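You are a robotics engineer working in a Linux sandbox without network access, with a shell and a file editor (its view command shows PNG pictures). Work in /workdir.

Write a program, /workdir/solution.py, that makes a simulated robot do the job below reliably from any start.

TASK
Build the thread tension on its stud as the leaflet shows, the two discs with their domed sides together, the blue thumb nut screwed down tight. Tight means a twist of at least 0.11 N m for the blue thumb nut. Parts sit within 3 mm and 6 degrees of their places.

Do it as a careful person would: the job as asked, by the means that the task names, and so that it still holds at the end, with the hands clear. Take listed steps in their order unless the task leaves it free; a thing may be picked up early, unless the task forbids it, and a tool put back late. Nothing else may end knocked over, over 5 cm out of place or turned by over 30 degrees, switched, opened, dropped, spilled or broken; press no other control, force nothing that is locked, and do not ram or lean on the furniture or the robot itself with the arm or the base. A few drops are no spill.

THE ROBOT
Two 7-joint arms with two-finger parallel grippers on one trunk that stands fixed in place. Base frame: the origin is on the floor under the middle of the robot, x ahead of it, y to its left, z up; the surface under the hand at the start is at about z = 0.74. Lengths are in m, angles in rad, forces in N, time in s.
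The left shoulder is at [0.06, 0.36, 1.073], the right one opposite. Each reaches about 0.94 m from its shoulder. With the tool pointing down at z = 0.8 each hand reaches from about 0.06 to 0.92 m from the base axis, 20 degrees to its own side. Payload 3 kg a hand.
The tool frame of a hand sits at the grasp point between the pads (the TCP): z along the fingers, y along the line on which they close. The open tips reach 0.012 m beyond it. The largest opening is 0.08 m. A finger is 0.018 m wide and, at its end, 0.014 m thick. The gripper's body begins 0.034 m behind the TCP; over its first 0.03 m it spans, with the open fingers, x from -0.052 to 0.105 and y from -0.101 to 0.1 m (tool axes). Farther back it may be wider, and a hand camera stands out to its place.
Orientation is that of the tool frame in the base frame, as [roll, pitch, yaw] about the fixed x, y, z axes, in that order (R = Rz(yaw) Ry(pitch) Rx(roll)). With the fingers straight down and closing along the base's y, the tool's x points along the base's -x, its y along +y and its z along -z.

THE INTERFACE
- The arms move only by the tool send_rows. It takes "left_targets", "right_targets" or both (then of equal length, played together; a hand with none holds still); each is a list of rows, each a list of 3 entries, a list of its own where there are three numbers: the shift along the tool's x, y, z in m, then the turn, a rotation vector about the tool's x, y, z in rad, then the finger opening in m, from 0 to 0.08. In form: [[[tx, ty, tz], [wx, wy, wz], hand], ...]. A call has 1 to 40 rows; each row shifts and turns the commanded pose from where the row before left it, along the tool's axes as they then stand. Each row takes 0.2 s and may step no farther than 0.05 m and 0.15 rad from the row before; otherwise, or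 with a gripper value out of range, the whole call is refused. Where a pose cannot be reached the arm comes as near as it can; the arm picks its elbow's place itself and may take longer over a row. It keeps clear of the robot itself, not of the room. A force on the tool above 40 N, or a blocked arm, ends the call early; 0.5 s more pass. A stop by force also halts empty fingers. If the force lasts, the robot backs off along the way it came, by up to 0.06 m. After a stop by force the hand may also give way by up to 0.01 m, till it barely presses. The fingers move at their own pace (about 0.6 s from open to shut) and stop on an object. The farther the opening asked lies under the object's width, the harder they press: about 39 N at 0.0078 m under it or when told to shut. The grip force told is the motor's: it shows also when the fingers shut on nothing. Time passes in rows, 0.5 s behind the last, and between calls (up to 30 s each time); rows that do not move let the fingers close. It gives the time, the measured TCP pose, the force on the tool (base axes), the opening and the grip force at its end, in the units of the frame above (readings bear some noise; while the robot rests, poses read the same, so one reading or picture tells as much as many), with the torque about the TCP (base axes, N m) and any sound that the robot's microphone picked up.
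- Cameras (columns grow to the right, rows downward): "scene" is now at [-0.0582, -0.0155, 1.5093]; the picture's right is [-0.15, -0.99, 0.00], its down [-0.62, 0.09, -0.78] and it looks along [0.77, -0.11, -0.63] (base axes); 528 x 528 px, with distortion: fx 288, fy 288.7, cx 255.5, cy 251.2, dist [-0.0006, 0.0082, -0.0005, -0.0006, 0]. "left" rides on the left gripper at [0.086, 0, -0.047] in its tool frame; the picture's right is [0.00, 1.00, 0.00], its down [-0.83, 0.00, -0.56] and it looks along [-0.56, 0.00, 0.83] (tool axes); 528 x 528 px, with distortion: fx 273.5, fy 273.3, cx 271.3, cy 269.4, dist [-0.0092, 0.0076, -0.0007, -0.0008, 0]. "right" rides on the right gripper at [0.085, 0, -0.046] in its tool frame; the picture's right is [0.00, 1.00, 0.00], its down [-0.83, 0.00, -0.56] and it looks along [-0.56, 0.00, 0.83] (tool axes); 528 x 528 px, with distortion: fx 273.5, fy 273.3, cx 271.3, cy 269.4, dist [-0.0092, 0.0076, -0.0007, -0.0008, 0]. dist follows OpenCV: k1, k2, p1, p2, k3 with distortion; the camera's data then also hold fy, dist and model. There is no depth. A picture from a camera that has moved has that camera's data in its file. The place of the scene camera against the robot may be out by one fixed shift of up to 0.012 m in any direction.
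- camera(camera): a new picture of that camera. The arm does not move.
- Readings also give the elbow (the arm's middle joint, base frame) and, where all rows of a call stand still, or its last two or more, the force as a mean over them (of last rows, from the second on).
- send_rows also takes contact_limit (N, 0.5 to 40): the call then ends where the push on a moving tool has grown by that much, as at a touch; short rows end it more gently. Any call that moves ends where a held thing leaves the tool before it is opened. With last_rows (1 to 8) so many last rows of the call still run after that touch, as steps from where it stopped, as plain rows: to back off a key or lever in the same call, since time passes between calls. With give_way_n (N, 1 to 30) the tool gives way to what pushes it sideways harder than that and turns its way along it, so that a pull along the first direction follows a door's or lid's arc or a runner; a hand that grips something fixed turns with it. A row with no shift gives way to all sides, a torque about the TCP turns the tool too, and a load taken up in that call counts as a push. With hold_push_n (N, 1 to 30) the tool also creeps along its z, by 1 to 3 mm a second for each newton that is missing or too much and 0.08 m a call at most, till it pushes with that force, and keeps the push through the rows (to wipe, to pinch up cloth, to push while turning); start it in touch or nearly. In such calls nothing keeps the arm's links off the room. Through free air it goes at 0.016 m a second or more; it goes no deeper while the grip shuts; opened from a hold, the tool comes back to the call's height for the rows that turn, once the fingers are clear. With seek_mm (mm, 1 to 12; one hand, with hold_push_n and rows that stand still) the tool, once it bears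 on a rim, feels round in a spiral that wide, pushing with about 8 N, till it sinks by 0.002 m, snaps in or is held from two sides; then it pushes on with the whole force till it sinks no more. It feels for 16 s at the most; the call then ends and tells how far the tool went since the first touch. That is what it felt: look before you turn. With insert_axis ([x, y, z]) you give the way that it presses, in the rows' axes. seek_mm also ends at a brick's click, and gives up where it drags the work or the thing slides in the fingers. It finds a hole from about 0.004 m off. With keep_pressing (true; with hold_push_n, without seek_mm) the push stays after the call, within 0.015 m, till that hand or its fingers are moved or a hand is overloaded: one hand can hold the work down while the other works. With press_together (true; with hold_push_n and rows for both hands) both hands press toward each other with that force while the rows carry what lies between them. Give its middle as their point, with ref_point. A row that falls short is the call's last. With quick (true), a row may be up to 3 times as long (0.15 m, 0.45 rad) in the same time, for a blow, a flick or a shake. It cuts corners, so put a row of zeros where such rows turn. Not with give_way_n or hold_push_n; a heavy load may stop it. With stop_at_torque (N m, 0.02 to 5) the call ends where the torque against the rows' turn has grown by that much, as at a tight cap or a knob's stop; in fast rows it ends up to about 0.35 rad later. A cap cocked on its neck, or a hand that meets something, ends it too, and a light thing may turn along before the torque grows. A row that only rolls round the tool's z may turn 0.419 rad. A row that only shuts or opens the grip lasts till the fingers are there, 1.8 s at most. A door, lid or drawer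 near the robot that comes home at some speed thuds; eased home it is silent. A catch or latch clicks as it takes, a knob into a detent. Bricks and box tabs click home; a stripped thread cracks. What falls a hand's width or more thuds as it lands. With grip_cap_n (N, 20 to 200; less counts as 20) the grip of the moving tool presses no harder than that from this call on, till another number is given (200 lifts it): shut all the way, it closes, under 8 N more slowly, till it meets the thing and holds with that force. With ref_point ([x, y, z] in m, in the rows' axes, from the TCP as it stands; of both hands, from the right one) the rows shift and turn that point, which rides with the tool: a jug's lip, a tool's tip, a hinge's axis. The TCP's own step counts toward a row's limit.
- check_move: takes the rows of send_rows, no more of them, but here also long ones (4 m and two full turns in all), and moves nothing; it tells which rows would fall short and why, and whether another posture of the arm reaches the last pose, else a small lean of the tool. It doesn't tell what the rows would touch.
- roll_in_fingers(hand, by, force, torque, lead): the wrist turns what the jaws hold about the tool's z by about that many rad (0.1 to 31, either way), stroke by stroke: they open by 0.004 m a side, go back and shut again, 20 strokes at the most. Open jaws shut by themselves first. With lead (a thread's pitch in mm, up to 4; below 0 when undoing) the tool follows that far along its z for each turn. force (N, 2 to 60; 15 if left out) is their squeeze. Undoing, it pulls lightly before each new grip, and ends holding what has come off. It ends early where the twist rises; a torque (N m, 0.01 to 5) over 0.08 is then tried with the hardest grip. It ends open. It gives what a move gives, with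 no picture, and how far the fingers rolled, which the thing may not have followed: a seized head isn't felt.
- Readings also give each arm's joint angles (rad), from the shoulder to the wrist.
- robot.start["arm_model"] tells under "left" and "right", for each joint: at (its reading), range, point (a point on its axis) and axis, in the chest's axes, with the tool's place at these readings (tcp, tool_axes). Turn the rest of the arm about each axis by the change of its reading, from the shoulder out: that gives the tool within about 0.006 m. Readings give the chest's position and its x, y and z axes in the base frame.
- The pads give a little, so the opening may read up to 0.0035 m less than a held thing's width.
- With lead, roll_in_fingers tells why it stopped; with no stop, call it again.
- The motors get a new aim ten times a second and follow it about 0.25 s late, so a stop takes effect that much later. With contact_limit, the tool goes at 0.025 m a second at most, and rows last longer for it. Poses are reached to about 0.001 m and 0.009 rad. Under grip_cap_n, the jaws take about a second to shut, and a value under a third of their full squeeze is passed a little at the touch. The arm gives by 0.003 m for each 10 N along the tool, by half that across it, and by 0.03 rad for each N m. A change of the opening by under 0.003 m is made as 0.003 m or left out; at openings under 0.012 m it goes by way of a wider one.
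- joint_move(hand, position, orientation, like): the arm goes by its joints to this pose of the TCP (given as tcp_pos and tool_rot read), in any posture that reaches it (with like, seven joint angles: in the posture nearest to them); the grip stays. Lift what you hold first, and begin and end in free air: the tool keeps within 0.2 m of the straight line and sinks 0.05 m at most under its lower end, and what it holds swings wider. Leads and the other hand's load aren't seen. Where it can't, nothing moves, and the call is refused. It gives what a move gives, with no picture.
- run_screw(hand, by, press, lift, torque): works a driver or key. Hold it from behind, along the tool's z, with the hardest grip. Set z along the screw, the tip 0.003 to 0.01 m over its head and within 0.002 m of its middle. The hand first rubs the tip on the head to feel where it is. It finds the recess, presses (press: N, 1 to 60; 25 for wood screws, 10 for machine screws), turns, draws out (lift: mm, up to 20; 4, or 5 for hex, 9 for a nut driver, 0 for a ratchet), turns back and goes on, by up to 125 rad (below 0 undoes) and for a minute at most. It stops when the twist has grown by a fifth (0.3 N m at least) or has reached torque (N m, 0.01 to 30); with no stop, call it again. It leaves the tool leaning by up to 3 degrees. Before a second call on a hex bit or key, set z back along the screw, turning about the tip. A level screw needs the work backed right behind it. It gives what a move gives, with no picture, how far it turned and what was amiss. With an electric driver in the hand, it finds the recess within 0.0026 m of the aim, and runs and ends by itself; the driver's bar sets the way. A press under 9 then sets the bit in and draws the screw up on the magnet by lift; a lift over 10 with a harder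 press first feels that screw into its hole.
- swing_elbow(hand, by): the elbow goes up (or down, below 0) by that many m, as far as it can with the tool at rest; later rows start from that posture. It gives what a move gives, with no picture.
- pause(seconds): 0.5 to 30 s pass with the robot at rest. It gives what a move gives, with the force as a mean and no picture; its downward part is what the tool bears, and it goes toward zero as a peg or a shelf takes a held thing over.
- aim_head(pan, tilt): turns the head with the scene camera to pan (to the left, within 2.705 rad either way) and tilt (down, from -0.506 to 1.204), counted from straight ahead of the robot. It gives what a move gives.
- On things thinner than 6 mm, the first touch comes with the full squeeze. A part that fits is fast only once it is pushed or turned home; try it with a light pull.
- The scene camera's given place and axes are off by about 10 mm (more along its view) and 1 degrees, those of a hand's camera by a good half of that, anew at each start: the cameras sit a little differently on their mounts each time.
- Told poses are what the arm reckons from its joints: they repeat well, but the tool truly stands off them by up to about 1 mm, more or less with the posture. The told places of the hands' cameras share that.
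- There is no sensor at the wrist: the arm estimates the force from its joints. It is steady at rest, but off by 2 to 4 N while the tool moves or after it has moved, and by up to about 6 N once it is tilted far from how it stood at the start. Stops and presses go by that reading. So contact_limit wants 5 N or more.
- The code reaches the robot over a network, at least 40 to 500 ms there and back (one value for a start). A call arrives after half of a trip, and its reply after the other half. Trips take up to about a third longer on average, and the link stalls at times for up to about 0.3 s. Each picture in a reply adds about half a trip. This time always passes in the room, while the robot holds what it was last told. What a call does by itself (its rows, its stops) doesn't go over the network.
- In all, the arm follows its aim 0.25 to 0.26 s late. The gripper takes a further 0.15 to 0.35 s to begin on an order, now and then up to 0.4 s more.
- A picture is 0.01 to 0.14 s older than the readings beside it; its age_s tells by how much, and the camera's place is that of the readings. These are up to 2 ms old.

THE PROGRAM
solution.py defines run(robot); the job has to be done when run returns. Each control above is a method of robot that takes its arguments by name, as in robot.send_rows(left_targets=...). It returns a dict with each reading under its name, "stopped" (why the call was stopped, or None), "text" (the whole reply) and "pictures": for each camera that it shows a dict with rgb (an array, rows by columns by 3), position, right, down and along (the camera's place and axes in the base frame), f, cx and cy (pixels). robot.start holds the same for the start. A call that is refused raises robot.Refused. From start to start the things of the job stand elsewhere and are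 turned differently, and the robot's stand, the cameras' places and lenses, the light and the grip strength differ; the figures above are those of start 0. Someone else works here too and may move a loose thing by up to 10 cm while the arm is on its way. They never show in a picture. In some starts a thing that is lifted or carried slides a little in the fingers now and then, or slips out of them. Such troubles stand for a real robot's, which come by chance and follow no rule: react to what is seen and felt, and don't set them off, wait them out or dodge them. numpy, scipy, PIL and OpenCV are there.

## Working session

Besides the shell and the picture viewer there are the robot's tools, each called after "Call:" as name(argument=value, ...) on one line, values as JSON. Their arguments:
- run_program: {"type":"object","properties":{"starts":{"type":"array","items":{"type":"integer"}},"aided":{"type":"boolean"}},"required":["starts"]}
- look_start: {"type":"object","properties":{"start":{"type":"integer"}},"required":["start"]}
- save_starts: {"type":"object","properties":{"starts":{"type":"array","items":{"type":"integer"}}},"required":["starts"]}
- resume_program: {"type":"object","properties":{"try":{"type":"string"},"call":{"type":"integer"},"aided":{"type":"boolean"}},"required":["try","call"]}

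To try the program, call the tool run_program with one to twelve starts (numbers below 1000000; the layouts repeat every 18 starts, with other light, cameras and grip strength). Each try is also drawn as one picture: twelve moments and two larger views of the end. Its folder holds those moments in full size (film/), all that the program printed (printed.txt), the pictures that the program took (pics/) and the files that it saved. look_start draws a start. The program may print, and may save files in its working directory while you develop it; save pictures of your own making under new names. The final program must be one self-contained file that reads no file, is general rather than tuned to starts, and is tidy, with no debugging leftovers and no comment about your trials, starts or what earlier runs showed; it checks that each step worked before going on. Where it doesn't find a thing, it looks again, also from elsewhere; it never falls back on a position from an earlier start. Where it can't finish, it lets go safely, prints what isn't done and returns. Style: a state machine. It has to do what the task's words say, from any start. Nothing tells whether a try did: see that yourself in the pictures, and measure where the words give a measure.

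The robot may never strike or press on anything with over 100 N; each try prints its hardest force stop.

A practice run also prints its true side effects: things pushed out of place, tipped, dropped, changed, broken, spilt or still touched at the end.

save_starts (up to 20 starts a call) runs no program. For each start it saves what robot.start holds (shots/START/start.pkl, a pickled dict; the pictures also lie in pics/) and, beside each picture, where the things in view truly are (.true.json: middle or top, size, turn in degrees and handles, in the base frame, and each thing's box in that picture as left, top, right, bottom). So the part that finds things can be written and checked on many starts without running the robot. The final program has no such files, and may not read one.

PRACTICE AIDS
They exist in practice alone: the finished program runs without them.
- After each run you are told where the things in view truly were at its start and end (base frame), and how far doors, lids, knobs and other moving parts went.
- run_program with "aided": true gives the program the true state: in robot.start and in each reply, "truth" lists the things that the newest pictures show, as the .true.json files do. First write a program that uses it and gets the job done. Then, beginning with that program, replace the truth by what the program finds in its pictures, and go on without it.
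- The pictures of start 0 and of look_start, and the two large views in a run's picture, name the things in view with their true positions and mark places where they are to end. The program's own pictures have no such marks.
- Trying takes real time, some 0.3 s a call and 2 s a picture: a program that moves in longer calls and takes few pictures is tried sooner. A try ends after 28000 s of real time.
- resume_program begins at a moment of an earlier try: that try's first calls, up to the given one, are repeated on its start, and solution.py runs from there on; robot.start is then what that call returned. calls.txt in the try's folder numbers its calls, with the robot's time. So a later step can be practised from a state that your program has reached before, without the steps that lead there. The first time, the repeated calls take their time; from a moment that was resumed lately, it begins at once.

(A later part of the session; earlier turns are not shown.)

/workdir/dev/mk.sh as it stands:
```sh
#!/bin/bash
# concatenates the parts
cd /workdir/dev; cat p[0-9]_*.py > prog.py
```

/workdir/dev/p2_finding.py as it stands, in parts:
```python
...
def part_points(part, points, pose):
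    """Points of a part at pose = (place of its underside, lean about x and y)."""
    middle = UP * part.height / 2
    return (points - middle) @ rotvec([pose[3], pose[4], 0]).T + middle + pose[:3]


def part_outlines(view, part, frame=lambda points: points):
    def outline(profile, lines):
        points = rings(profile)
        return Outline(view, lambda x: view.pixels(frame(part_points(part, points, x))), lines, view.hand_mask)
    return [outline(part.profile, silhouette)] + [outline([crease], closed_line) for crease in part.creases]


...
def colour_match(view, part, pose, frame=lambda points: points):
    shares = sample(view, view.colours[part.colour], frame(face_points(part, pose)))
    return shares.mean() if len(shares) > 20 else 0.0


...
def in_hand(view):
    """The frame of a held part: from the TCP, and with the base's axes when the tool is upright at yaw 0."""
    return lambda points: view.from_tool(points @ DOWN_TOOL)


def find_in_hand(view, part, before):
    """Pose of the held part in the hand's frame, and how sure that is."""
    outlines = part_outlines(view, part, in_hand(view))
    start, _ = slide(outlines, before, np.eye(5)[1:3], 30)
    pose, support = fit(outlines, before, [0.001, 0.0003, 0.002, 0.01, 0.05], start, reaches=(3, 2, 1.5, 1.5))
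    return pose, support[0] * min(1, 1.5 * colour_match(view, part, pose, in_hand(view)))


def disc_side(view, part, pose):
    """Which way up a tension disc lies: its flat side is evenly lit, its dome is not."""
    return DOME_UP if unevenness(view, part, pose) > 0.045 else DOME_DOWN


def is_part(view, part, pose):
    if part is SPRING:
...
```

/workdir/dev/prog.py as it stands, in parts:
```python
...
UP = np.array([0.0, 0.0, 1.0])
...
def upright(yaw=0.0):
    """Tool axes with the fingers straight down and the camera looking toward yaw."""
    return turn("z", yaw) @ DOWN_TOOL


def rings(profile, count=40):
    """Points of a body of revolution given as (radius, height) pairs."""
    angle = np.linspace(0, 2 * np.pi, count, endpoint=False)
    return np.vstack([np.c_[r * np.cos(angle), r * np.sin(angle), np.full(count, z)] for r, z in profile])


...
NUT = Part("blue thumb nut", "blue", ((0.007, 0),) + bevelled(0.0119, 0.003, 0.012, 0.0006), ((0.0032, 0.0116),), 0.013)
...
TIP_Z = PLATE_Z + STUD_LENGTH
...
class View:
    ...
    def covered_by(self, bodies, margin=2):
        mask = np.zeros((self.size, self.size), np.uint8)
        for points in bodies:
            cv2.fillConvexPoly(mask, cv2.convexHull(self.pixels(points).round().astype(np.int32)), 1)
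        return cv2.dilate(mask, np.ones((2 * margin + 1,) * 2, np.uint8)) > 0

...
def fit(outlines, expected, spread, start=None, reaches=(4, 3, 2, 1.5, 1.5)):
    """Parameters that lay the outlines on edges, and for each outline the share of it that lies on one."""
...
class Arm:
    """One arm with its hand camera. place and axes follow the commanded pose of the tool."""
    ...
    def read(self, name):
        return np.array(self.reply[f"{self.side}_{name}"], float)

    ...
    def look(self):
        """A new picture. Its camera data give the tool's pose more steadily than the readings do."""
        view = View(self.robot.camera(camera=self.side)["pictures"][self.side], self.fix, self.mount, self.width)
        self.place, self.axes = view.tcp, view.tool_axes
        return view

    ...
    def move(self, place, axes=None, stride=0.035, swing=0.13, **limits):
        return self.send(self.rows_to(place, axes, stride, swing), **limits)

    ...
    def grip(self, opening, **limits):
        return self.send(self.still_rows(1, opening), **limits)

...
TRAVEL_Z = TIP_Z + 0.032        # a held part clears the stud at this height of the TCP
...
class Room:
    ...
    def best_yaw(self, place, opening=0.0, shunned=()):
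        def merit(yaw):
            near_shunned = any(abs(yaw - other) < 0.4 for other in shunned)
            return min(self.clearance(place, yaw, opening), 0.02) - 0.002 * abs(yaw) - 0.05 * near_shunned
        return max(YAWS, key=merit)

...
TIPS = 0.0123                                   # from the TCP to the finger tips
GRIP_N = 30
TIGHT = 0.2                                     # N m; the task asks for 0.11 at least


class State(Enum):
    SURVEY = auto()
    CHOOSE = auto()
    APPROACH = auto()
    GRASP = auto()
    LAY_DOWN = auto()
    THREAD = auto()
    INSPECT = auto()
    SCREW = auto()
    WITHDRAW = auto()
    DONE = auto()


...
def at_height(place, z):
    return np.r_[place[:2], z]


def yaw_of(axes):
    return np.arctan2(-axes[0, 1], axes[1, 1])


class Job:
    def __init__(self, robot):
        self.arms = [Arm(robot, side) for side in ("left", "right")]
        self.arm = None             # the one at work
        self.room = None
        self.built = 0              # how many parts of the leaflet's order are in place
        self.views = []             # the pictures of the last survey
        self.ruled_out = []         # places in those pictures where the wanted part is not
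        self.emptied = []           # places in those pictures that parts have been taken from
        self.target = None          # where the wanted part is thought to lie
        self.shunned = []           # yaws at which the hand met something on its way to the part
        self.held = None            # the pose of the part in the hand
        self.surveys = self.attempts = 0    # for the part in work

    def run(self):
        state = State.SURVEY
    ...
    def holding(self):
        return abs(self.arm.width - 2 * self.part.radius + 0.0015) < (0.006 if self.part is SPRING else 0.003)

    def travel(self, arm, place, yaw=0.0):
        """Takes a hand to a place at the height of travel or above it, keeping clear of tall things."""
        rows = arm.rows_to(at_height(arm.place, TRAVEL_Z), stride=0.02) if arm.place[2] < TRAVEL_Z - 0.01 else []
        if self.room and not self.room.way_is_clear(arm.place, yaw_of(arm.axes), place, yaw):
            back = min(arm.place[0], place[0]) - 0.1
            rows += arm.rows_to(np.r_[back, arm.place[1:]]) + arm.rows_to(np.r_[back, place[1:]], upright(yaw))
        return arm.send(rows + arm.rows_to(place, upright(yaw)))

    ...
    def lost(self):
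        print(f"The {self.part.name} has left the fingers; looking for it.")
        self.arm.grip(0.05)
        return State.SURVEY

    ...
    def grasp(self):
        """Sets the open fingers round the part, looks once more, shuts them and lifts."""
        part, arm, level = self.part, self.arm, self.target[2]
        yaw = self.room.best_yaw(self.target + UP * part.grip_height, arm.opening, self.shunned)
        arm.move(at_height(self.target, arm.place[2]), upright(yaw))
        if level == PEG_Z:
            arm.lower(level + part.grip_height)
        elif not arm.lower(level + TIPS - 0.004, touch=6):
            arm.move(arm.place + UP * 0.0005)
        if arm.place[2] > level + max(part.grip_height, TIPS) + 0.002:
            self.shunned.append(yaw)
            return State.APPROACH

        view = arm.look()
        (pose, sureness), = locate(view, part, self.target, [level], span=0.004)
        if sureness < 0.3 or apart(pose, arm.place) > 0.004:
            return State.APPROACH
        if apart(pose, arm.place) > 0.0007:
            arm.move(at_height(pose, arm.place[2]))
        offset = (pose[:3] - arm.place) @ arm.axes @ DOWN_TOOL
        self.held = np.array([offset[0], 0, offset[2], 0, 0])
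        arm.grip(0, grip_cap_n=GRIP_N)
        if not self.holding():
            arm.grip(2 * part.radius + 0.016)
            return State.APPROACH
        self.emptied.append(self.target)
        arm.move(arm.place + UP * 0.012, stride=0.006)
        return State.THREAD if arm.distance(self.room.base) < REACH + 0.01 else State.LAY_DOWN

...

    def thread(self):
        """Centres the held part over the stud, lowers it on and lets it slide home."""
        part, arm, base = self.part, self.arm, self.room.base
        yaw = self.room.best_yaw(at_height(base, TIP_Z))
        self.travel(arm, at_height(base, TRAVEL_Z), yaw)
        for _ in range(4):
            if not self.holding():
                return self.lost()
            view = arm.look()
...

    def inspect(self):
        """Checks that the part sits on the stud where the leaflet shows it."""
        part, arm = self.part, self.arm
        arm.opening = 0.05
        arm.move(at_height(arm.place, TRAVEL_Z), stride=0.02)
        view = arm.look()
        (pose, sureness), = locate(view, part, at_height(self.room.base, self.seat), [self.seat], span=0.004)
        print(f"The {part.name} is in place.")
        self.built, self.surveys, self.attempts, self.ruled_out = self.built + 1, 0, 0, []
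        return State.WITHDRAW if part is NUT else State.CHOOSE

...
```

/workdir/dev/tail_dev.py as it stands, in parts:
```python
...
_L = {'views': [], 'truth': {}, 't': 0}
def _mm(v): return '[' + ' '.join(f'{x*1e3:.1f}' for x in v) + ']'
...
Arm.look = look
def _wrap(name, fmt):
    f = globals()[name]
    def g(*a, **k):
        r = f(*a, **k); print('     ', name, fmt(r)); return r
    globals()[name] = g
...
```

View /workdir/runs/013_start0/film.png

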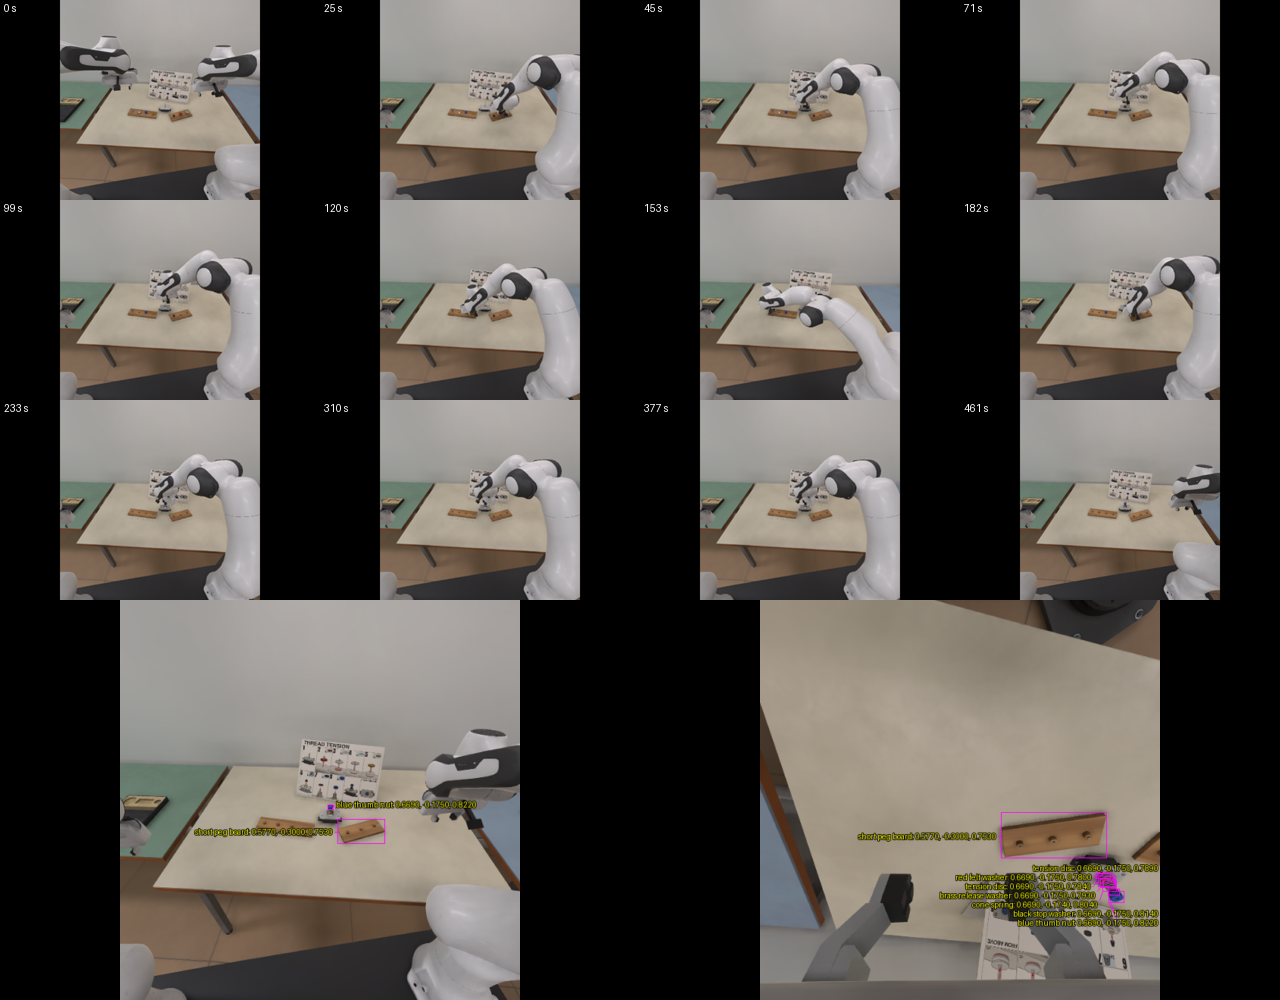

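```bash
cd /workdir && tail -n +151 runs/013_start0/log.txt | cut -c1-170 | grep -v "      locate \[.*\].*\[" | tail -32; echo ======; grep -E "^[A-Z]|STOP|find_" runs/013_start17/log.txt | grep -v -E "^CHOOSE|^GRASP|^The" | cut -c1-150 | sed 's/stopped in row//; s/the force on the tool changed by as much as was asked/touch/'
```

```text
      find_stud [669.5 -175.1 825.7] 0.93
INSPECT t196.6 #122 built5 [565.6 -235.2 762.0] [0.2 0.1 -9.0 -4.1 0.3]
  view39 #124 right tcp[669.4 -175.7 858.5] yaw-0.00 w0.0496 truth[([0.669, -0.175, 0.814], 0)]
      locate [669.1 -175.3 812.2]0.88
The black stop washer is in place.
CHOOSE t198.4 #124 built6 [565.6 -235.2 762.0] [0.2 0.1 -9.0 -4.1 0.3]
APPROACH t198.4 #124 built6 [638.5 4.9 762.0] [0.2 0.1 -9.0 -4.1 0.3]
  view40 #126 right tcp[637.9 5.2 857.8] yaw0.01 w0.04 truth[([0.638, 0.007, 0.768], 0)]
  view41 #128 right tcp[637.9 6.4 809.6] yaw-0.00 w0.04 truth[([0.638, 0.007, 0.768], 0)]
      locate [638.4 6.6 761.7]1.00
      locate [650.4 7.5 750.0]0.29
      locate [662.0 8.2 740.0]0.31
      locate [620.5 5.4 778.0]0.47
GRASP t204.2 #128 built6 [638.4 6.6 762.0] [0.2 0.1 -9.0 -4.1 0.3]
  view42 #131 right tcp[638.2 6.4 775.2] yaw0.00 w0.04 truth[([0.638, 0.007, 0.768], 0)]
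      locate [638.4 6.8 761.9]0.99
THREAD t213.3 #133 built6 [638.4 6.6 762.0] [0.2 0.0 -13.3 0.0 0.0]
  view43 #135 right tcp[667.6 -177.9 858.0] yaw-0.00 w0.0228 truth[([0.667, -0.178, 0.851], 0)]
      find_in_hand [0.5 0.0 -13.5 -0.7 0.3] 1.00
      find_stud [669.5 -175.6 825.9] 0.89
  view44 #137 right tcp[668.8 -175.3 851.3] yaw0.01 w0.0228 truth[([0.669, -0.175, 0.844], 0)]
      find_in_hand [0.7 0.0 -13.6 -0.2 -2.8] 1.00
      find_stud [669.3 -175.3 825.7] 0.88
    #139 t222.3 STOP stopped in row 5 (right hand): the force on the tool changed by as much as was asked |  z=[0.6691, -0.1751, 0.8362] w=0.0228
SCREW t222.3 #139 built6 [638.4 6.6 762.0] [0.7 0.0 -13.6 -0.2 -2.8]
    #177 t439.5 STOP the twist at the wrist rose to the torque asked for |  z=[0.6693, -0.1751, 0.8308] w=0.0356
    #179 t455.2 STOP the twist at the wrist rose to the torque asked for |  z=[0.6694, -0.1753, 0.8299] w=0.0368
INSPECT t455.2 #179 built6 [638.4 6.6 762.0] [0.7 0.0 -13.6 -0.2 -2.8]
  view45 #181 right tcp[669.5 -175.4 857.4] yaw0.77 w0.05 truth[([0.669, -0.175, 0.822], 0)]
      locate [669.6 -175.1 816.1]0.98
The blue thumb nut is in place.
WITHDRAW t456.6 #181 built7 [638.4 6.6 762.0] [0.7 0.0 -13.6 -0.2 -2.8]
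======
SURVEY t0 #None built0  
APPROACH t3.8 #4 built0 [696.4 -255.9 762.0] 
THREAD t20.3 #14 built0 [700.0 -254.3 762.0] [0.0 0.0 -9.3 0.0 0.0]
      find_in_hand [-0.2 0.1 -9.2 -4.4 12.5] 0.99
      find_stud [780.1 -109.9 825.6] 0.97
      find_in_hand [-0.2 0.1 -9.2 -5.0 14.6] 0.98
      find_stud [780.4 -109.5 825.4] 0.96
      find_in_hand [-0.7 -0.0 -8.8 -15.7 6.9] 0.90
      find_stud [780.4 -109.5 825.5] 0.97
    #22 t29.0 STOP  5 (right hand): touch |  z=[0.781, -0.1095, 0.8351] w=0.029
    #23 t36.2 STOP  3 (right hand): it sank and bears again, or is held from two sides |  z=[0.7803, -0.1097, 0.7922] w=0.029
INSPECT t38.5 #25 built0 [700.0 -254.3 762.0] [-0.7 -0.0 -8.8 -15.7 6.9]
APPROACH t39.9 #27 built1 [709.9 106.9 762.0] [-0.7 -0.0 -8.8 -15.7 6.9]
LAY_DOWN t58.3 #37 built1 [714.1 112.9 762.0] [0.5 0.0 -8.6 0.0 0.0]
    #40 t65.3 STOP  7 (left hand): touch |  z=[0.6379, -0.0949, 0.7524] w=0.0323
APPROACH t66.8 #41 built1 [637.5 -95.0 740.0] [0.5 0.0 -8.6 0.0 0.0]
    #48 t83.6 STOP  16 (right hand): touch |  z=[0.6384, -0.0963, 0.7521] w=0.0502
THREAD t88.1 #52 built1 [637.9 -96.1 740.0] [-0.0 0.0 -12.4 0.0 0.0]
      find_in_hand [-0.2 0.0 -12.2 -2.2 8.7] 0.90
      find_stud [780.4 -109.7 825.1] 0.96
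      find_in_hand [-0.3 0.1 -12.2 -0.9 10.6] 0.94
      find_stud [780.2 -109.8 825.5] 0.96
INSPECT t97.5 #59 built1 [637.9 -96.1 740.0] [-0.3 0.1 -12.2 -0.9 10.6]
APPROACH t98.8 #61 built2 [728.1 -313.3 762.0] [-0.3 0.1 -12.2 -0.9 10.6]
THREAD t111.5 #70 built2 [732.1 -311.6 762.0] [0.2 0.0 -9.1 0.0 0.0]
      find_in_hand [-0.2 0.0 -8.9 -11.8 6.1] 0.99
      find_stud [780.2 -109.8 825.9] 0.98
      find_in_hand [-0.3 0.0 -8.8 -13.0 7.0] 0.89
      find_stud [780.4 -109.6 825.6] 0.97
INSPECT t121.1 #77 built2 [732.1 -311.6 762.0] [-0.3 0.0 -8.8 -13.0 7.0]
APPROACH t122.5 #79 built3 [737.3 -20.0 762.0] [-0.3 0.0 -8.8 -13.0 7.0]
THREAD t134.5 #88 built3 [741.2 -17.6 762.0] [0.0 0.0 -8.4 0.0 0.0]
      find_in_hand [-0.2 0.1 -8.3 -2.2 10.2] 0.99
      find_stud [780.3 -109.5 825.5] 0.95
      find_in_hand [-0.5 0.1 -8.1 -0.5 16.8] 0.92
      find_stud [780.2 -109.5 825.4] 0.95
INSPECT t143.9 #95 built3 [741.2 -17.6 762.0] [-0.5 0.1 -8.1 -0.5 16.8]
APPROACH t145.3 #97 built4 [698.0 175.4 762.0] [-0.5 0.1 -8.1 -0.5 16.8]
LAY_DOWN t164.3 #108 built4 [701.5 177.7 762.0] [0.0 0.0 -9.4 0.0 0.0]
    #111 t171.7 STOP  7 (left hand): touch |  z=[0.6377, -0.0952, 0.7526] w=0.0215
APPROACH t173.3 #112 built4 [637.5 -95.0 740.0] [0.0 0.0 -9.4 0.0 0.0]
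    #119 t190.0 STOP  16 (right hand): touch |  z=[0.6348, -0.0954, 0.7521] w=0.0386
THREAD t195.1 #124 built4 [634.3 -95.7 740.0] [-0.1 0.0 -13.1 0.0 0.0]
      find_in_hand [-0.3 0.2 -16.6 -0.0 8.6] 0.56
      find_stud [780.3 -109.7 825.8] 0.97
      find_in_hand [0.3 0.3 -13.1 -1.5 1.9] 0.84
      find_stud [780.1 -109.7 825.6] 0.96
      find_in_hand [-0.3 -0.2 -12.5 -1.1 -11.6] 0.77
      find_stud [780.1 -109.8 825.4] 0.97
      find_in_hand [0.1 -0.2 -12.6 -1.6 -11.5] 0.83
      find_stud [780.0 -109.6 825.6] 0.96
INSPECT t207.2 #135 built4 [634.3 -95.7 740.0] [0.1 -0.2 -12.6 -1.6 -11.5]
APPROACH t208.6 #137 built5 [664.7 -198.4 762.0] [0.1 -0.2 -12.6 -1.6 -11.5]
THREAD t220.3 #146 built5 [668.2 -196.3 762.0] [-0.1 0.0 -9.1 0.0 0.0]
      find_in_hand [-2.1 0.1 -19.8 0.3 6.1] 0.14
      find_stud [780.2 -109.5 825.6] 0.94
      find_in_hand [-0.4 0.1 -9.1 1.7 8.4] 0.66
      find_stud [780.3 -109.6 825.5] 0.95
      find_in_hand [-0.5 0.1 -9.0 1.1 2.5] 1.00
      find_stud [780.5 -109.6 825.6] 0.94
INSPECT t230.1 #155 built5 [668.2 -196.3 762.0] [-0.5 0.1 -9.0 1.1 2.5]
APPROACH t231.2 #157 built6 [729.8 45.0 762.0] [-0.5 0.1 -9.0 1.1 2.5]
THREAD t243.6 #167 built6 [727.3 47.1 762.0] [0.0 0.0 -13.5 0.0 0.0]
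      find_in_hand [0.2 0.0 -14.0 -2.7 -2.4] 1.00
      find_stud [780.3 -109.5 825.4] 0.90
      find_in_hand [0.3 0.0 -14.0 -3.9 -5.0] 0.96
      find_stud [780.1 -109.7 825.4] 0.94
SCREW t250.6 #173 built6 [727.3 47.1 762.0] [0.3 0.0 -14.0 -3.9 -5.0]
    #235 t537.4 STOP the twist at the wrist rose to the torque asked for |  z=[0.7796, -0.1099, 0.8268] w=0.036
    #237 t551.1 STOP the twist at the wrist rose to the torque asked for |  z=[0.7795, -0.1099, 0.8269] w=0.037
INSPECT t551.1 #237 built6 [727.3 47.1 762.0] [0.3 0.0 -14.0 -3.9 -5.0]
WITHDRAW t552.8 #239 built7 [727.3 47.1 762.0] [0.3 0.0 -14.0 -3.9 -5.0]
```

```bash
cd /workdir/dev && python3 - <<'EOF'
s=open('p2_finding.py').read()
a=s.index("def find_in_hand"); b=s.index("def disc_side")
s=s[:a]+'''def find_in_hand(view, part, before):
    """Pose of the held part in the hand's frame, and how sure that is. It may have slid since it stood at before."""
    outlines, found = part_outlines(view, part, in_hand(view)), []
    for slid in (0, -0.002, 0.002, -0.004, 0.004, -0.006, 0.006, -0.008, -0.01):
        guess = before + [0, 0, slid, 0, 0]
        spread = [0.002, 0.0003, 0.002, 0.01, 0.15] if slid else [0.0004, 0.0003, 0.0004, 0.005, 0.02]
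        pose, support = fit(outlines, guess, spread, reaches=(3, 2, 1.5, 1.5))
        found.append((pose, support[0] * min(1, 1.5 * colour_match(view, part, pose, in_hand(view)))))
        if found[0][1] > 0.8:
            break
    return max(found, key=lambda entry: entry[1] + 0.1 * (entry is found[0]))


'''+s[b:]
open('p2_finding.py','w').write(s)

s=open('p5_job.py').read()
a=s.index("    def thread(self):"); b=s.index("    def inspect")
s=s[:a]+'''    def carry(self):
        """Takes the held part over the stud."""
        above = at_height(self.room.base, TRAVEL_Z)
        self.travel(self.arm, above, self.room.best_yaw(at_height(above, TIP_Z)))
        self.looks = self.misses = 0
        return State.ALIGN

    def align(self):
        """Measures the part's hole and the stud's tip in one picture, and brings the one over the other."""
        part, arm = self.part, self.arm
        if not self.holding():
            return self.lost()
        view = arm.look()
        self.looks += 1
        self.held, _ = find_in_hand(view, part, self.held)
        body = in_hand(view)(part_points(part, rings(part.profile), self.held))
        tip, _ = find_stud(view, self.room.base, self.seat, view.hand_mask | view.covered_by([body], 3))
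        nudge = arm.axes @ np.r_[NUDGES[self.misses], 0]
        miss = tip + nudge + UP * HOVER - in_hand(view)(self.held[:3])
        if np.linalg.norm(miss[:2]) < 0.0004 and abs(miss[2]) < 0.002 or self.looks > 4:
            return State.THREAD
        arm.move(arm.place + miss, upright(yaw_of(arm.axes)), stride=0.004, contact_limit=8)
        return State.ALIGN

    def thread(self):
        """Lowers the part onto the stud and lets it slide home; where it meets the tip, backs off for a new try."""
        part, arm = self.part, self.arm
        arm.lower(max(TIP_Z - 0.027, self.seat + (0.002 if part is NUT else 0.005)) - self.held[2])
        if not self.holding():
            return self.lost()
        if arm.place[2] + self.held[2] > TIP_Z - 0.0025:
            arm.move(arm.place + UP * HOVER)
            self.looks, self.misses = 0, self.misses + 1
            return State.ALIGN if self.misses < len(NUDGES) else State.LAY_DOWN
        if part is NUT:
            return State.SCREW
        arm.grip(2 * part.radius + 0.01)
        return State.INSPECT

'''+s[b:]
s=s.replace("    THREAD = auto()\n","    CARRY = auto()\n    ALIGN = auto()\n    THREAD = auto()\n")
s=s.replace("return State.THREAD if arm.distance","return State.CARRY if arm.distance")
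s=s.replace("GRIP_N = 30\n","""GRIP_N = 30
HOVER = 0.005                                   # from the stud's tip up to the part while it is aligned
NUDGES = 0.001 * np.array([(0, 0), (0, 0), (0, 0), (0.8, 0), (-0.8, 0), (0, 0.7), (0, -0.7), (1.6, 0), (-1.6, 0)])
""")
s=s.replace("        self.surveys = self.attempts = 0    # for the part in work\n","        self.surveys = self.attempts = 0    # for the part in work\n        self.looks = self.misses = 0        # over the stud\n")
open('p5_job.py','w').write(s)

s=open('tail_dev.py').read()
s=s.replace("def _wrap(name",'''_lower = Arm.lower
def lower(s, z, touch=8):
    p0 = s.place.copy(); ok = _lower(s, z, touch)
    if _L['state'] == 'THREAD':
        keep = s.place, s.axes; v = s.look(); s.place, s.axes = keep
        j = _L['job']; off = (in_hand(v)(j.held[:3]) - _L['tip'])
        print('   LOWERED', j.built, s.side, 'blocked' if off[2] > -0.0025 else 'on', 'before', _mm((off + p0 - v.tcp)[:2]), 'after', _mm(off))
    return ok
Arm.lower = lower
_fs = find_stud
def find_stud(*a):
    r = _fs(*a); _L['tip'] = r[0]; return r
def _wrap(name''')
open('tail_dev.py','w').write(s)
EOF
./mk.sh; cat prog.py tail_dev.py > ../solution.py; python3 -c "import prog"
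```

```text
(no output)
```

Call:
run_program(starts=[1,2,3,4,5,6,7,8,9,10,11,12], aided=true)

```text
start 1: the program ran to its end; ended at 206 s after 124 calls; force stops 0; side effects: none; picture: runs/014_start1/film.png
truly, at the start (base frame, m): red felt washer middle [0.71, -0.095, 0.764], turned -55.0 degrees; tension disc middle [0.743, 0.371, 0.764], turned -91.0 degrees; tension disc middle [0.748, -0.149, 0.764], turned -55.0 degrees; brass release washer middle [0.741, 0.239, 0.764], turned -91.0 degrees; cone spring middle [0.743, 0.437, 0.771], turned -91.0 degrees; black stop washer middle [0.673, -0.041, 0.764], turned -55.0 degrees; blue thumb nut middle [0.742, 0.305, 0.768], turned -91.0 degrees; long peg board middle [0.742, 0.338, 0.753], turned -91.0 degrees; short peg board middle [0.71, -0.095, 0.753], turned -55.0 degrees
truly, at the end (base frame, m): red felt washer middle [0.796, 0.108, 0.78], turned -55.0 degrees; tension disc middle [0.796, 0.108, 0.784], turned -91.0 degrees; tension disc middle [0.748, -0.149, 0.764], turned -55.0 degrees; brass release washer middle [0.741, 0.239, 0.764], turned -91.0 degrees; black stop washer middle [0.673, -0.041, 0.764], turned -55.0 degrees; blue thumb nut middle [0.742, 0.305, 0.768], turned -91.0 degrees
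Cannot find the tension disc, dome down.
Not done: tension disc, dome down, brass release washer, cone spring, black stop washer, blue thumb nut built 2

start 2: the program ran to its end; ended at 566 s after 238 calls; force stops 0; side effects: none; picture: runs/014_start2/film.png
truly, at the start (base frame, m): red felt washer middle [0.638, -0.244, 0.764], turned -82.0 degrees; tension disc middle [0.634, 0.211, 0.764], turned -82.0 degrees; tension disc middle [0.648, -0.309, 0.764], turned -82.0 degrees; brass release washer middle [0.652, 0.08, 0.764], turned -82.0 degrees; cone spring middle [0.625, 0.276, 0.771], turned -82.0 degrees; black stop washer middle [0.629, -0.178, 0.764], turned -82.0 degrees; blue thumb nut middle [0.643, 0.146, 0.768], turned -82.0 degrees; short peg board middle [0.638, -0.244, 0.753], turned -82.0 degrees; long peg board middle [0.639, 0.178, 0.753], turned -82.0 degrees; leaflet middle [0.881, -0.138, 0.873], turned -77.0 degrees
truly, at the end (base frame, m): tension disc middle [0.668, -0.026, 0.784], turned -81.0 degrees; tension disc middle [0.668, -0.026, 0.789], turned -81.0 degrees; brass release washer middle [0.668, -0.026, 0.793], turned -32.0 degrees; cone spring middle [0.667, -0.026, 0.804], turned -82.0 degrees; black stop washer middle [0.669, -0.026, 0.814], turned -82.0 degrees; blue thumb nut middle [0.669, -0.026, 0.822], turned -91.0 degrees; short peg board middle [0.638, -0.244, 0.753], turned -82.0 degrees
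 built 7

start 3: the program ran to its end; ended at 170 s after 112 calls; force stops 0; side effects: none; picture: runs/014_start3/film.png
truly, at the start (base frame, m): red felt washer middle [0.558, -0.084, 0.764], turned -66.0 degrees; tension disc middle [0.542, 0.255, 0.764], turned -109.0 degrees; tension disc middle [0.584, -0.144, 0.764], turned -66.0 degrees; brass release washer middle [0.499, 0.13, 0.764], turned -109.0 degrees; cone spring middle [0.564, 0.317, 0.771], turned -109.0 degrees; black stop washer middle [0.531, -0.023, 0.764], turned -66.0 degrees; blue thumb nut middle [0.521, 0.192, 0.768], turned -109.0 degrees; short peg board middle [0.558, -0.084, 0.753], turned -66.0 degrees; long peg board middle [0.532, 0.223, 0.753], turned -109.0 degrees; leaflet middle [0.865, 0.039, 0.873], turned -84.0 degrees
truly, at the end (base frame, m): 
Cannot find the tension disc, dome down.
Not done: tension disc, dome down, brass release washer, cone spring, black stop washer, blue thumb nut built 2

start 4: the program ran to its end; ended at 197 s after 126 calls; force stops 0; side effects: none; picture: runs/014_start4/film.png
truly, at the start (base frame, m): red felt washer middle [0.603, -0.196, 0.764], turned -90.0 degrees; tension disc middle [0.66, 0.201, 0.764], turned -122.0 degrees; tension disc middle [0.603, -0.262, 0.764], turned -90.0 degrees; brass release washer middle [0.59, 0.09, 0.764], turned -122.0 degrees; cone spring middle [0.696, 0.257, 0.771], turned -122.0 degrees; black stop washer middle [0.602, -0.13, 0.764], turned -90.0 degrees; blue thumb nut middle [0.625, 0.145, 0.768], turned -122.0 degrees; short peg board middle [0.603, -0.196, 0.753], turned -90.0 degrees; long peg board middle [0.643, 0.173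, 0.753], turned -122.0 degrees; leaflet middle [0.886, -0.177, 0.873], turned -94.0 degrees
truly, at the end (base frame, m): red felt washer middle [0.702, -0.082, 0.78], turned -89.0 degrees; tension disc middle [0.66, 0.201, 0.764], turned -122.0 degrees; tension disc middle [0.702, -0.082, 0.784], turned -90.0 degrees; brass release washer middle [0.59, 0.09, 0.764], turned -122.0 degrees; cone spring middle [0.696, 0.257, 0.771], turned -122.0 degrees; black stop washer middle [0.602, -0.13, 0.764], turned -90.0 degrees; blue thumb nut middle [0.625, 0.145, 0.768], turned -122.0 degrees; long peg board middle [0.643, 0.173, 0.753], turned -122.0 degrees; short peg board middle [0.603, -0.196, 0.753], turned -90.0 degrees
Cannot find the tension disc, dome down.
Not done: tension disc, dome down, brass release washer, cone spring, black stop washer, blue thumb nut built 2

start 5: the program ran to its end; ended at 221 s after 112 calls; force stops 0; side effects: none; picture: runs/014_start5/film.png
truly, at the start (base frame, m): red felt washer middle [0.564, -0.343, 0.764], turned -126.0 degrees; tension disc middle [0.591, 0.046, 0.764], turned -79.0 degrees; tension disc middle [0.525, -0.397, 0.764], turned -126.0 degrees; brass release washer middle [0.617, -0.084, 0.764], turned -79.0 degrees; cone spring middle [0.579, 0.11, 0.771], turned -79.0 degrees; black stop washer middle [0.603, -0.29, 0.764], turned -126.0 degrees; blue thumb nut middle [0.604, -0.019, 0.768], turned -79.0 degrees; short peg board middle [0.564, -0.343, 0.753], turned -126.0 degrees; long peg board middle [0.598, 0.013, 0.753], turned -79.0 degrees; leaflet middle [0.833, -0.315, 0.873], turned -107.0 degrees
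truly, at the end (base frame, m): red felt washer middle [0.646, -0.189, 0.78], turned -125.0 degrees; tension disc middle [0.591, 0.046, 0.764], turned -79.0 degrees; tension disc middle [0.646, -0.189, 0.784], turned -128.0 degrees; brass release washer middle [0.617, -0.084, 0.764], turned -79.0 degrees; cone spring middle [0.579, 0.11, 0.771], turned -79.0 degrees; black stop washer middle [0.603, -0.29, 0.764], turned -126.0 degrees; blue thumb nut middle [0.604, -0.019, 0.768], turned -79.0 degrees; short peg board middle [0.564, -0.343, 0.753], turned -126.0 degrees
Cannot find the tension disc, dome down.
Not done: tension disc, dome down, brass release washer, cone spring, black stop washer, blue thumb nut built 2

start 6: the program ran to its end; ended at 467 s after 206 calls; force stops 0; side effects: none; picture: runs/014_start6/film.png
truly, at the start (base frame, m): red felt washer middle [0.702, -0.216, 0.764], turned -60.0 degrees; tension disc middle [0.645, 0.311, 0.764], turned -80.0 degrees; tension disc middle [0.735, -0.273, 0.764], turned -60.0 degrees; brass release washer middle [0.669, 0.181, 0.764], turned -80.0 degrees; cone spring middle [0.633, 0.376, 0.771], turned -80.0 degrees; black stop washer middle [0.668, -0.159, 0.764], turned -60.0 degrees; blue thumb nut middle [0.657, 0.246, 0.768], turned -80.0 degrees; long peg board middle [0.651, 0.279, 0.753], turned -80.0 degrees; short peg board middle [0.702, -0.216, 0.753], turned -60.0 degrees; leaflet middle [0.914, 0.006, 0.873], turned -93.0 degrees
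truly, at the end (base frame, m): tension disc middle [0.692, 0.022, 0.784], turned -79.0 degrees; tension disc middle [0.692, 0.022, 0.789], turned -65.0 degrees; brass release washer middle [0.692, 0.022, 0.793], turned -79.0 degrees; cone spring middle [0.691, 0.022, 0.804], turned -80.0 degrees; black stop washer middle [0.693, 0.022, 0.814], turned -60.0 degrees; blue thumb nut middle [0.692, 0.022, 0.822], turned -120.0 degrees; long peg board middle [0.651, 0.279, 0.753], turned -80.0 degrees
The blue thumb nut has left the fingers; looking for it. built 7

start 7: the program ran to its end; ended at 215 s after 168 calls; force stops 0; side effects: none; picture: runs/014_start7/film.png
truly, at the start (base frame, m): red felt washer middle [0.775, -0.127, 0.764], turned -92.0 degrees; tension disc middle [0.688, 0.252, 0.764], turned -114.0 degrees; tension disc middle [0.773, -0.193, 0.764], turned -92.0 degrees; brass release washer middle [0.635, 0.131, 0.764], turned -114.0 degrees; cone spring middle [0.714, 0.312, 0.771], turned -114.0 degrees; black stop washer middle [0.778, -0.062, 0.764], turned -92.0 degrees; blue thumb nut middle [0.661, 0.191, 0.768], turned -114.0 degrees; long peg board middle [0.675, 0.221, 0.753], turned -114.0 degrees; short peg board middle [0.775, -0.127, 0.753], turned -92.0 degrees
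truly, at the end (base frame, m): red felt washer middle [0.73, -0.016, 0.742], turned -128.0 degrees; tension disc middle [0.688, 0.252, 0.764], turned -114.0 degrees; tension disc middle [0.773, -0.193, 0.764], turned -92.0 degrees; brass release washer middle [0.635, 0.131, 0.764], turned -114.0 degrees; cone spring middle [0.714, 0.312, 0.771], turned -114.0 degrees; black stop washer middle [0.778, -0.062, 0.764], turned -92.0 degrees; blue thumb nut middle [0.661, 0.191, 0.768], turned -114.0 degrees
The red felt washer has left the fingers; looking for it.
Cannot get the red felt washer onto the stud.
Not done: red felt washer, tension disc, dome up, tension disc, dome down, brass release washer, cone spring, black stop washer, blue thumb nut built 0

start 8: the program ran to its end; ended at 175 s after 107 calls; force stops 0; side effects: none; picture: runs/014_start8/film.png
truly, at the start (base frame, m): red felt washer middle [0.71, -0.009, 0.764], turned -60.0 degrees; tension disc middle [0.636, 0.397, 0.764], turned -55.0 degrees; tension disc middle [0.743, -0.066, 0.764], turned -60.0 degrees; brass release washer middle [0.711, 0.289, 0.764], turned -55.0 degrees; cone spring middle [0.599, 0.452, 0.771], turned -55.0 degrees; black stop washer middle [0.677, 0.048, 0.764], turned -60.0 degrees; blue thumb nut middle [0.674, 0.343, 0.768], turned -55.0 degrees; short peg board middle [0.71, -0.009, 0.753], turned -60.0 degrees; long peg board middle [0.655, 0.37, 0.753], turned -55.0 degrees
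truly, at the end (base frame, m): tension disc middle [0.75, 0.158, 0.784], turned -55.0 degrees; tension disc middle [0.743, -0.066, 0.764], turned -60.0 degrees; brass release washer middle [0.711, 0.289, 0.764], turned -55.0 degrees; cone spring middle [0.599, 0.452, 0.771], turned -55.0 degrees; black stop washer middle [0.677, 0.048, 0.764], turned -60.0 degrees; blue thumb nut middle [0.674, 0.343, 0.768], turned -55.0 degrees; long peg board middle [0.655, 0.37, 0.753], turned -55.0 degrees
Cannot find the tension disc, dome down.
Not done: tension disc, dome down, brass release washer, cone spring, black stop washer, blue thumb nut built 2

start 9: the program ran to its end; ended at 282 s after 168 calls; force stops 0; side effects: none; picture: runs/014_start9/film.png
truly, at the start (base frame, m): red felt washer middle [0.695, -0.13, 0.764], turned -99.0 degrees; tension disc middle [0.652, 0.22, 0.764], turned -100.0 degrees; tension disc middle [0.684, -0.195, 0.764], turned -99.0 degrees; brass release washer middle [0.628, 0.09, 0.764], turned -100.0 degrees; cone spring middle [0.664, 0.285, 0.771], turned -100.0 degrees; black stop washer middle [0.705, -0.065, 0.764], turned -99.0 degrees; blue thumb nut middle [0.64, 0.155, 0.768], turned -100.0 degrees; long peg board middle [0.646, 0.187, 0.753], turned -100.0 degrees; short peg board middle [0.695, -0.13, 0.753], turned -99.0 degrees; leaflet middle [0.898, 0.181, 0.873], turned -77.0 degrees
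truly, at the end (base frame, m): tension disc middle [0.725, 0.085, 0.784], turned -104.0 degrees; tension disc middle [0.684, -0.195, 0.764], turned -99.0 degrees; brass release washer middle [0.628, 0.09, 0.764], turned -100.0 degrees; cone spring middle [0.664, 0.285, 0.771], turned -100.0 degrees; black stop washer middle [0.705, -0.065, 0.764], turned -99.0 degrees; blue thumb nut middle [0.64, 0.155, 0.768], turned -100.0 degrees
Cannot find the tension disc, dome down.
Not done: tension disc, dome down, brass release washer, cone spring, black stop washer, blue thumb nut built 2

start 10: the program ran to its end; ended at 241 s after 122 calls; force stops 0; side effects: none; picture: runs/014_start10/film.png
truly, at the start (base frame, m): red felt washer middle [0.792, -0.057, 0.764], turned -99.0 degrees; tension disc middle [0.748, 0.444, 0.764], turned -76.0 degrees; tension disc middle [0.782, -0.123, 0.764], turned -99.0 degrees; brass release washer middle [0.779, 0.316, 0.764], turned -76.0 degrees; cone spring middle [0.732, 0.509, 0.771], turned -76.0 degrees; black stop washer middle [0.802, 0.008, 0.764], turned -99.0 degrees; blue thumb nut middle [0.764, 0.38, 0.768], turned -76.0 degrees; long peg board middle [0.756, 0.412, 0.753], turned -76.0 degrees
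truly, at the end (base frame, m): tension disc middle [0.798, 0.14, 0.784], turned -71.0 degrees; tension disc middle [0.782, -0.123, 0.764], turned -99.0 degrees; brass release washer middle [0.779, 0.316, 0.764], turned -76.0 degrees; cone spring middle [0.732, 0.509, 0.771], turned -76.0 degrees; black stop washer middle [0.802, 0.008, 0.764], turned -99.0 degrees
Cannot find the tension disc, dome down.
Not done: tension disc, dome down, brass release washer, cone spring, black stop washer, blue thumb nut built 2

start 11: the program ran to its end; ended at 210 s after 130 calls; force stops 0; side effects: none; picture: runs/014_start11/film.png
truly, at the start (base frame, m): red felt washer middle [0.579, -0.275, 0.764], turned -93.0 degrees; tension disc middle [0.504, 0.116, 0.764], turned -63.0 degrees; tension disc middle [0.576, -0.341, 0.764], turned -93.0 degrees; brass release washer middle [0.564, -0.002, 0.764], turned -63.0 degrees; cone spring middle [0.474, 0.175, 0.771], turned -63.0 degrees; black stop washer middle [0.582, -0.209, 0.764], turned -93.0 degrees; blue thumb nut middle [0.534, 0.057, 0.768], turned -63.0 degrees; long peg board middle [0.519, 0.086, 0.753], turned -63.0 degrees; short peg board middle [0.579, -0.275, 0.753], turned -93.0 degrees; leaflet middle [0.814, -0.037, 0.873], turned -103.0 degrees
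truly, at the end (base frame, m): red felt washer middle [0.626, -0.072, 0.78], turned -98.0 degrees; tension disc middle [0.504, 0.116, 0.764], turned -63.0 degrees; tension disc middle [0.626, -0.072, 0.784], turned -98.0 degrees; brass release washer middle [0.564, -0.002, 0.764], turned -63.0 degrees; cone spring middle [0.474, 0.175, 0.771], turned -63.0 degrees; black stop washer middle [0.582, -0.209, 0.764], turned -93.0 degrees; blue thumb nut middle [0.534, 0.057, 0.768], turned -63.0 degrees; short peg board middle [0.579, -0.275, 0.753], turned -93.0 degrees
Cannot find the tension disc, dome down.
Not done: tension disc, dome down, brass release washer, cone spring, black stop washer, blue thumb nut built 2

start 12: the program ran to its end; ended at 187 s after 119 calls; force stops 0; side effects: none; picture: runs/014_start12/film.png
truly, at the start (base frame, m): red felt washer middle [0.719, -0.017, 0.764], turned -85.0 degrees; tension disc middle [0.64, 0.449, 0.764], turned -113.0 degrees; tension disc middle [0.724, -0.083, 0.764], turned -85.0 degrees; brass release washer middle [0.589, 0.327, 0.764], turned -113.0 degrees; cone spring middle [0.666, 0.509, 0.771], turned -113.0 degrees; black stop washer middle [0.713, 0.049, 0.764], turned -85.0 degrees; blue thumb nut middle [0.615, 0.388, 0.768], turned -113.0 degrees; short peg board middle [0.719, -0.017, 0.753], turned -85.0 degrees; leaflet middle [0.884, 0.119, 0.873], turned -92.0 degrees; long peg board middle [0.627, 0.418, 0.753], turned -113.0 degrees
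truly, at the end (base frame, m): tension disc middle [0.616, 0.138, 0.784], turned -109.0 degrees; tension disc middle [0.724, -0.083, 0.764], turned -85.0 degrees; brass release washer middle [0.589, 0.327, 0.764], turned -113.0 degrees; cone spring middle [0.666, 0.509, 0.771], turned -113.0 degrees; black stop washer middle [0.713, 0.049, 0.764], turned -85.0 degrees; blue thumb nut middle [0.615, 0.388, 0.768], turned -113.0 degrees; long peg board middle [0.627, 0.418, 0.753], turned -113.0 degrees
Cannot find the tension disc, dome down.
Not done: tension disc, dome down, brass release washer, cone spring, black stop washer, blue thumb nut built 2
```

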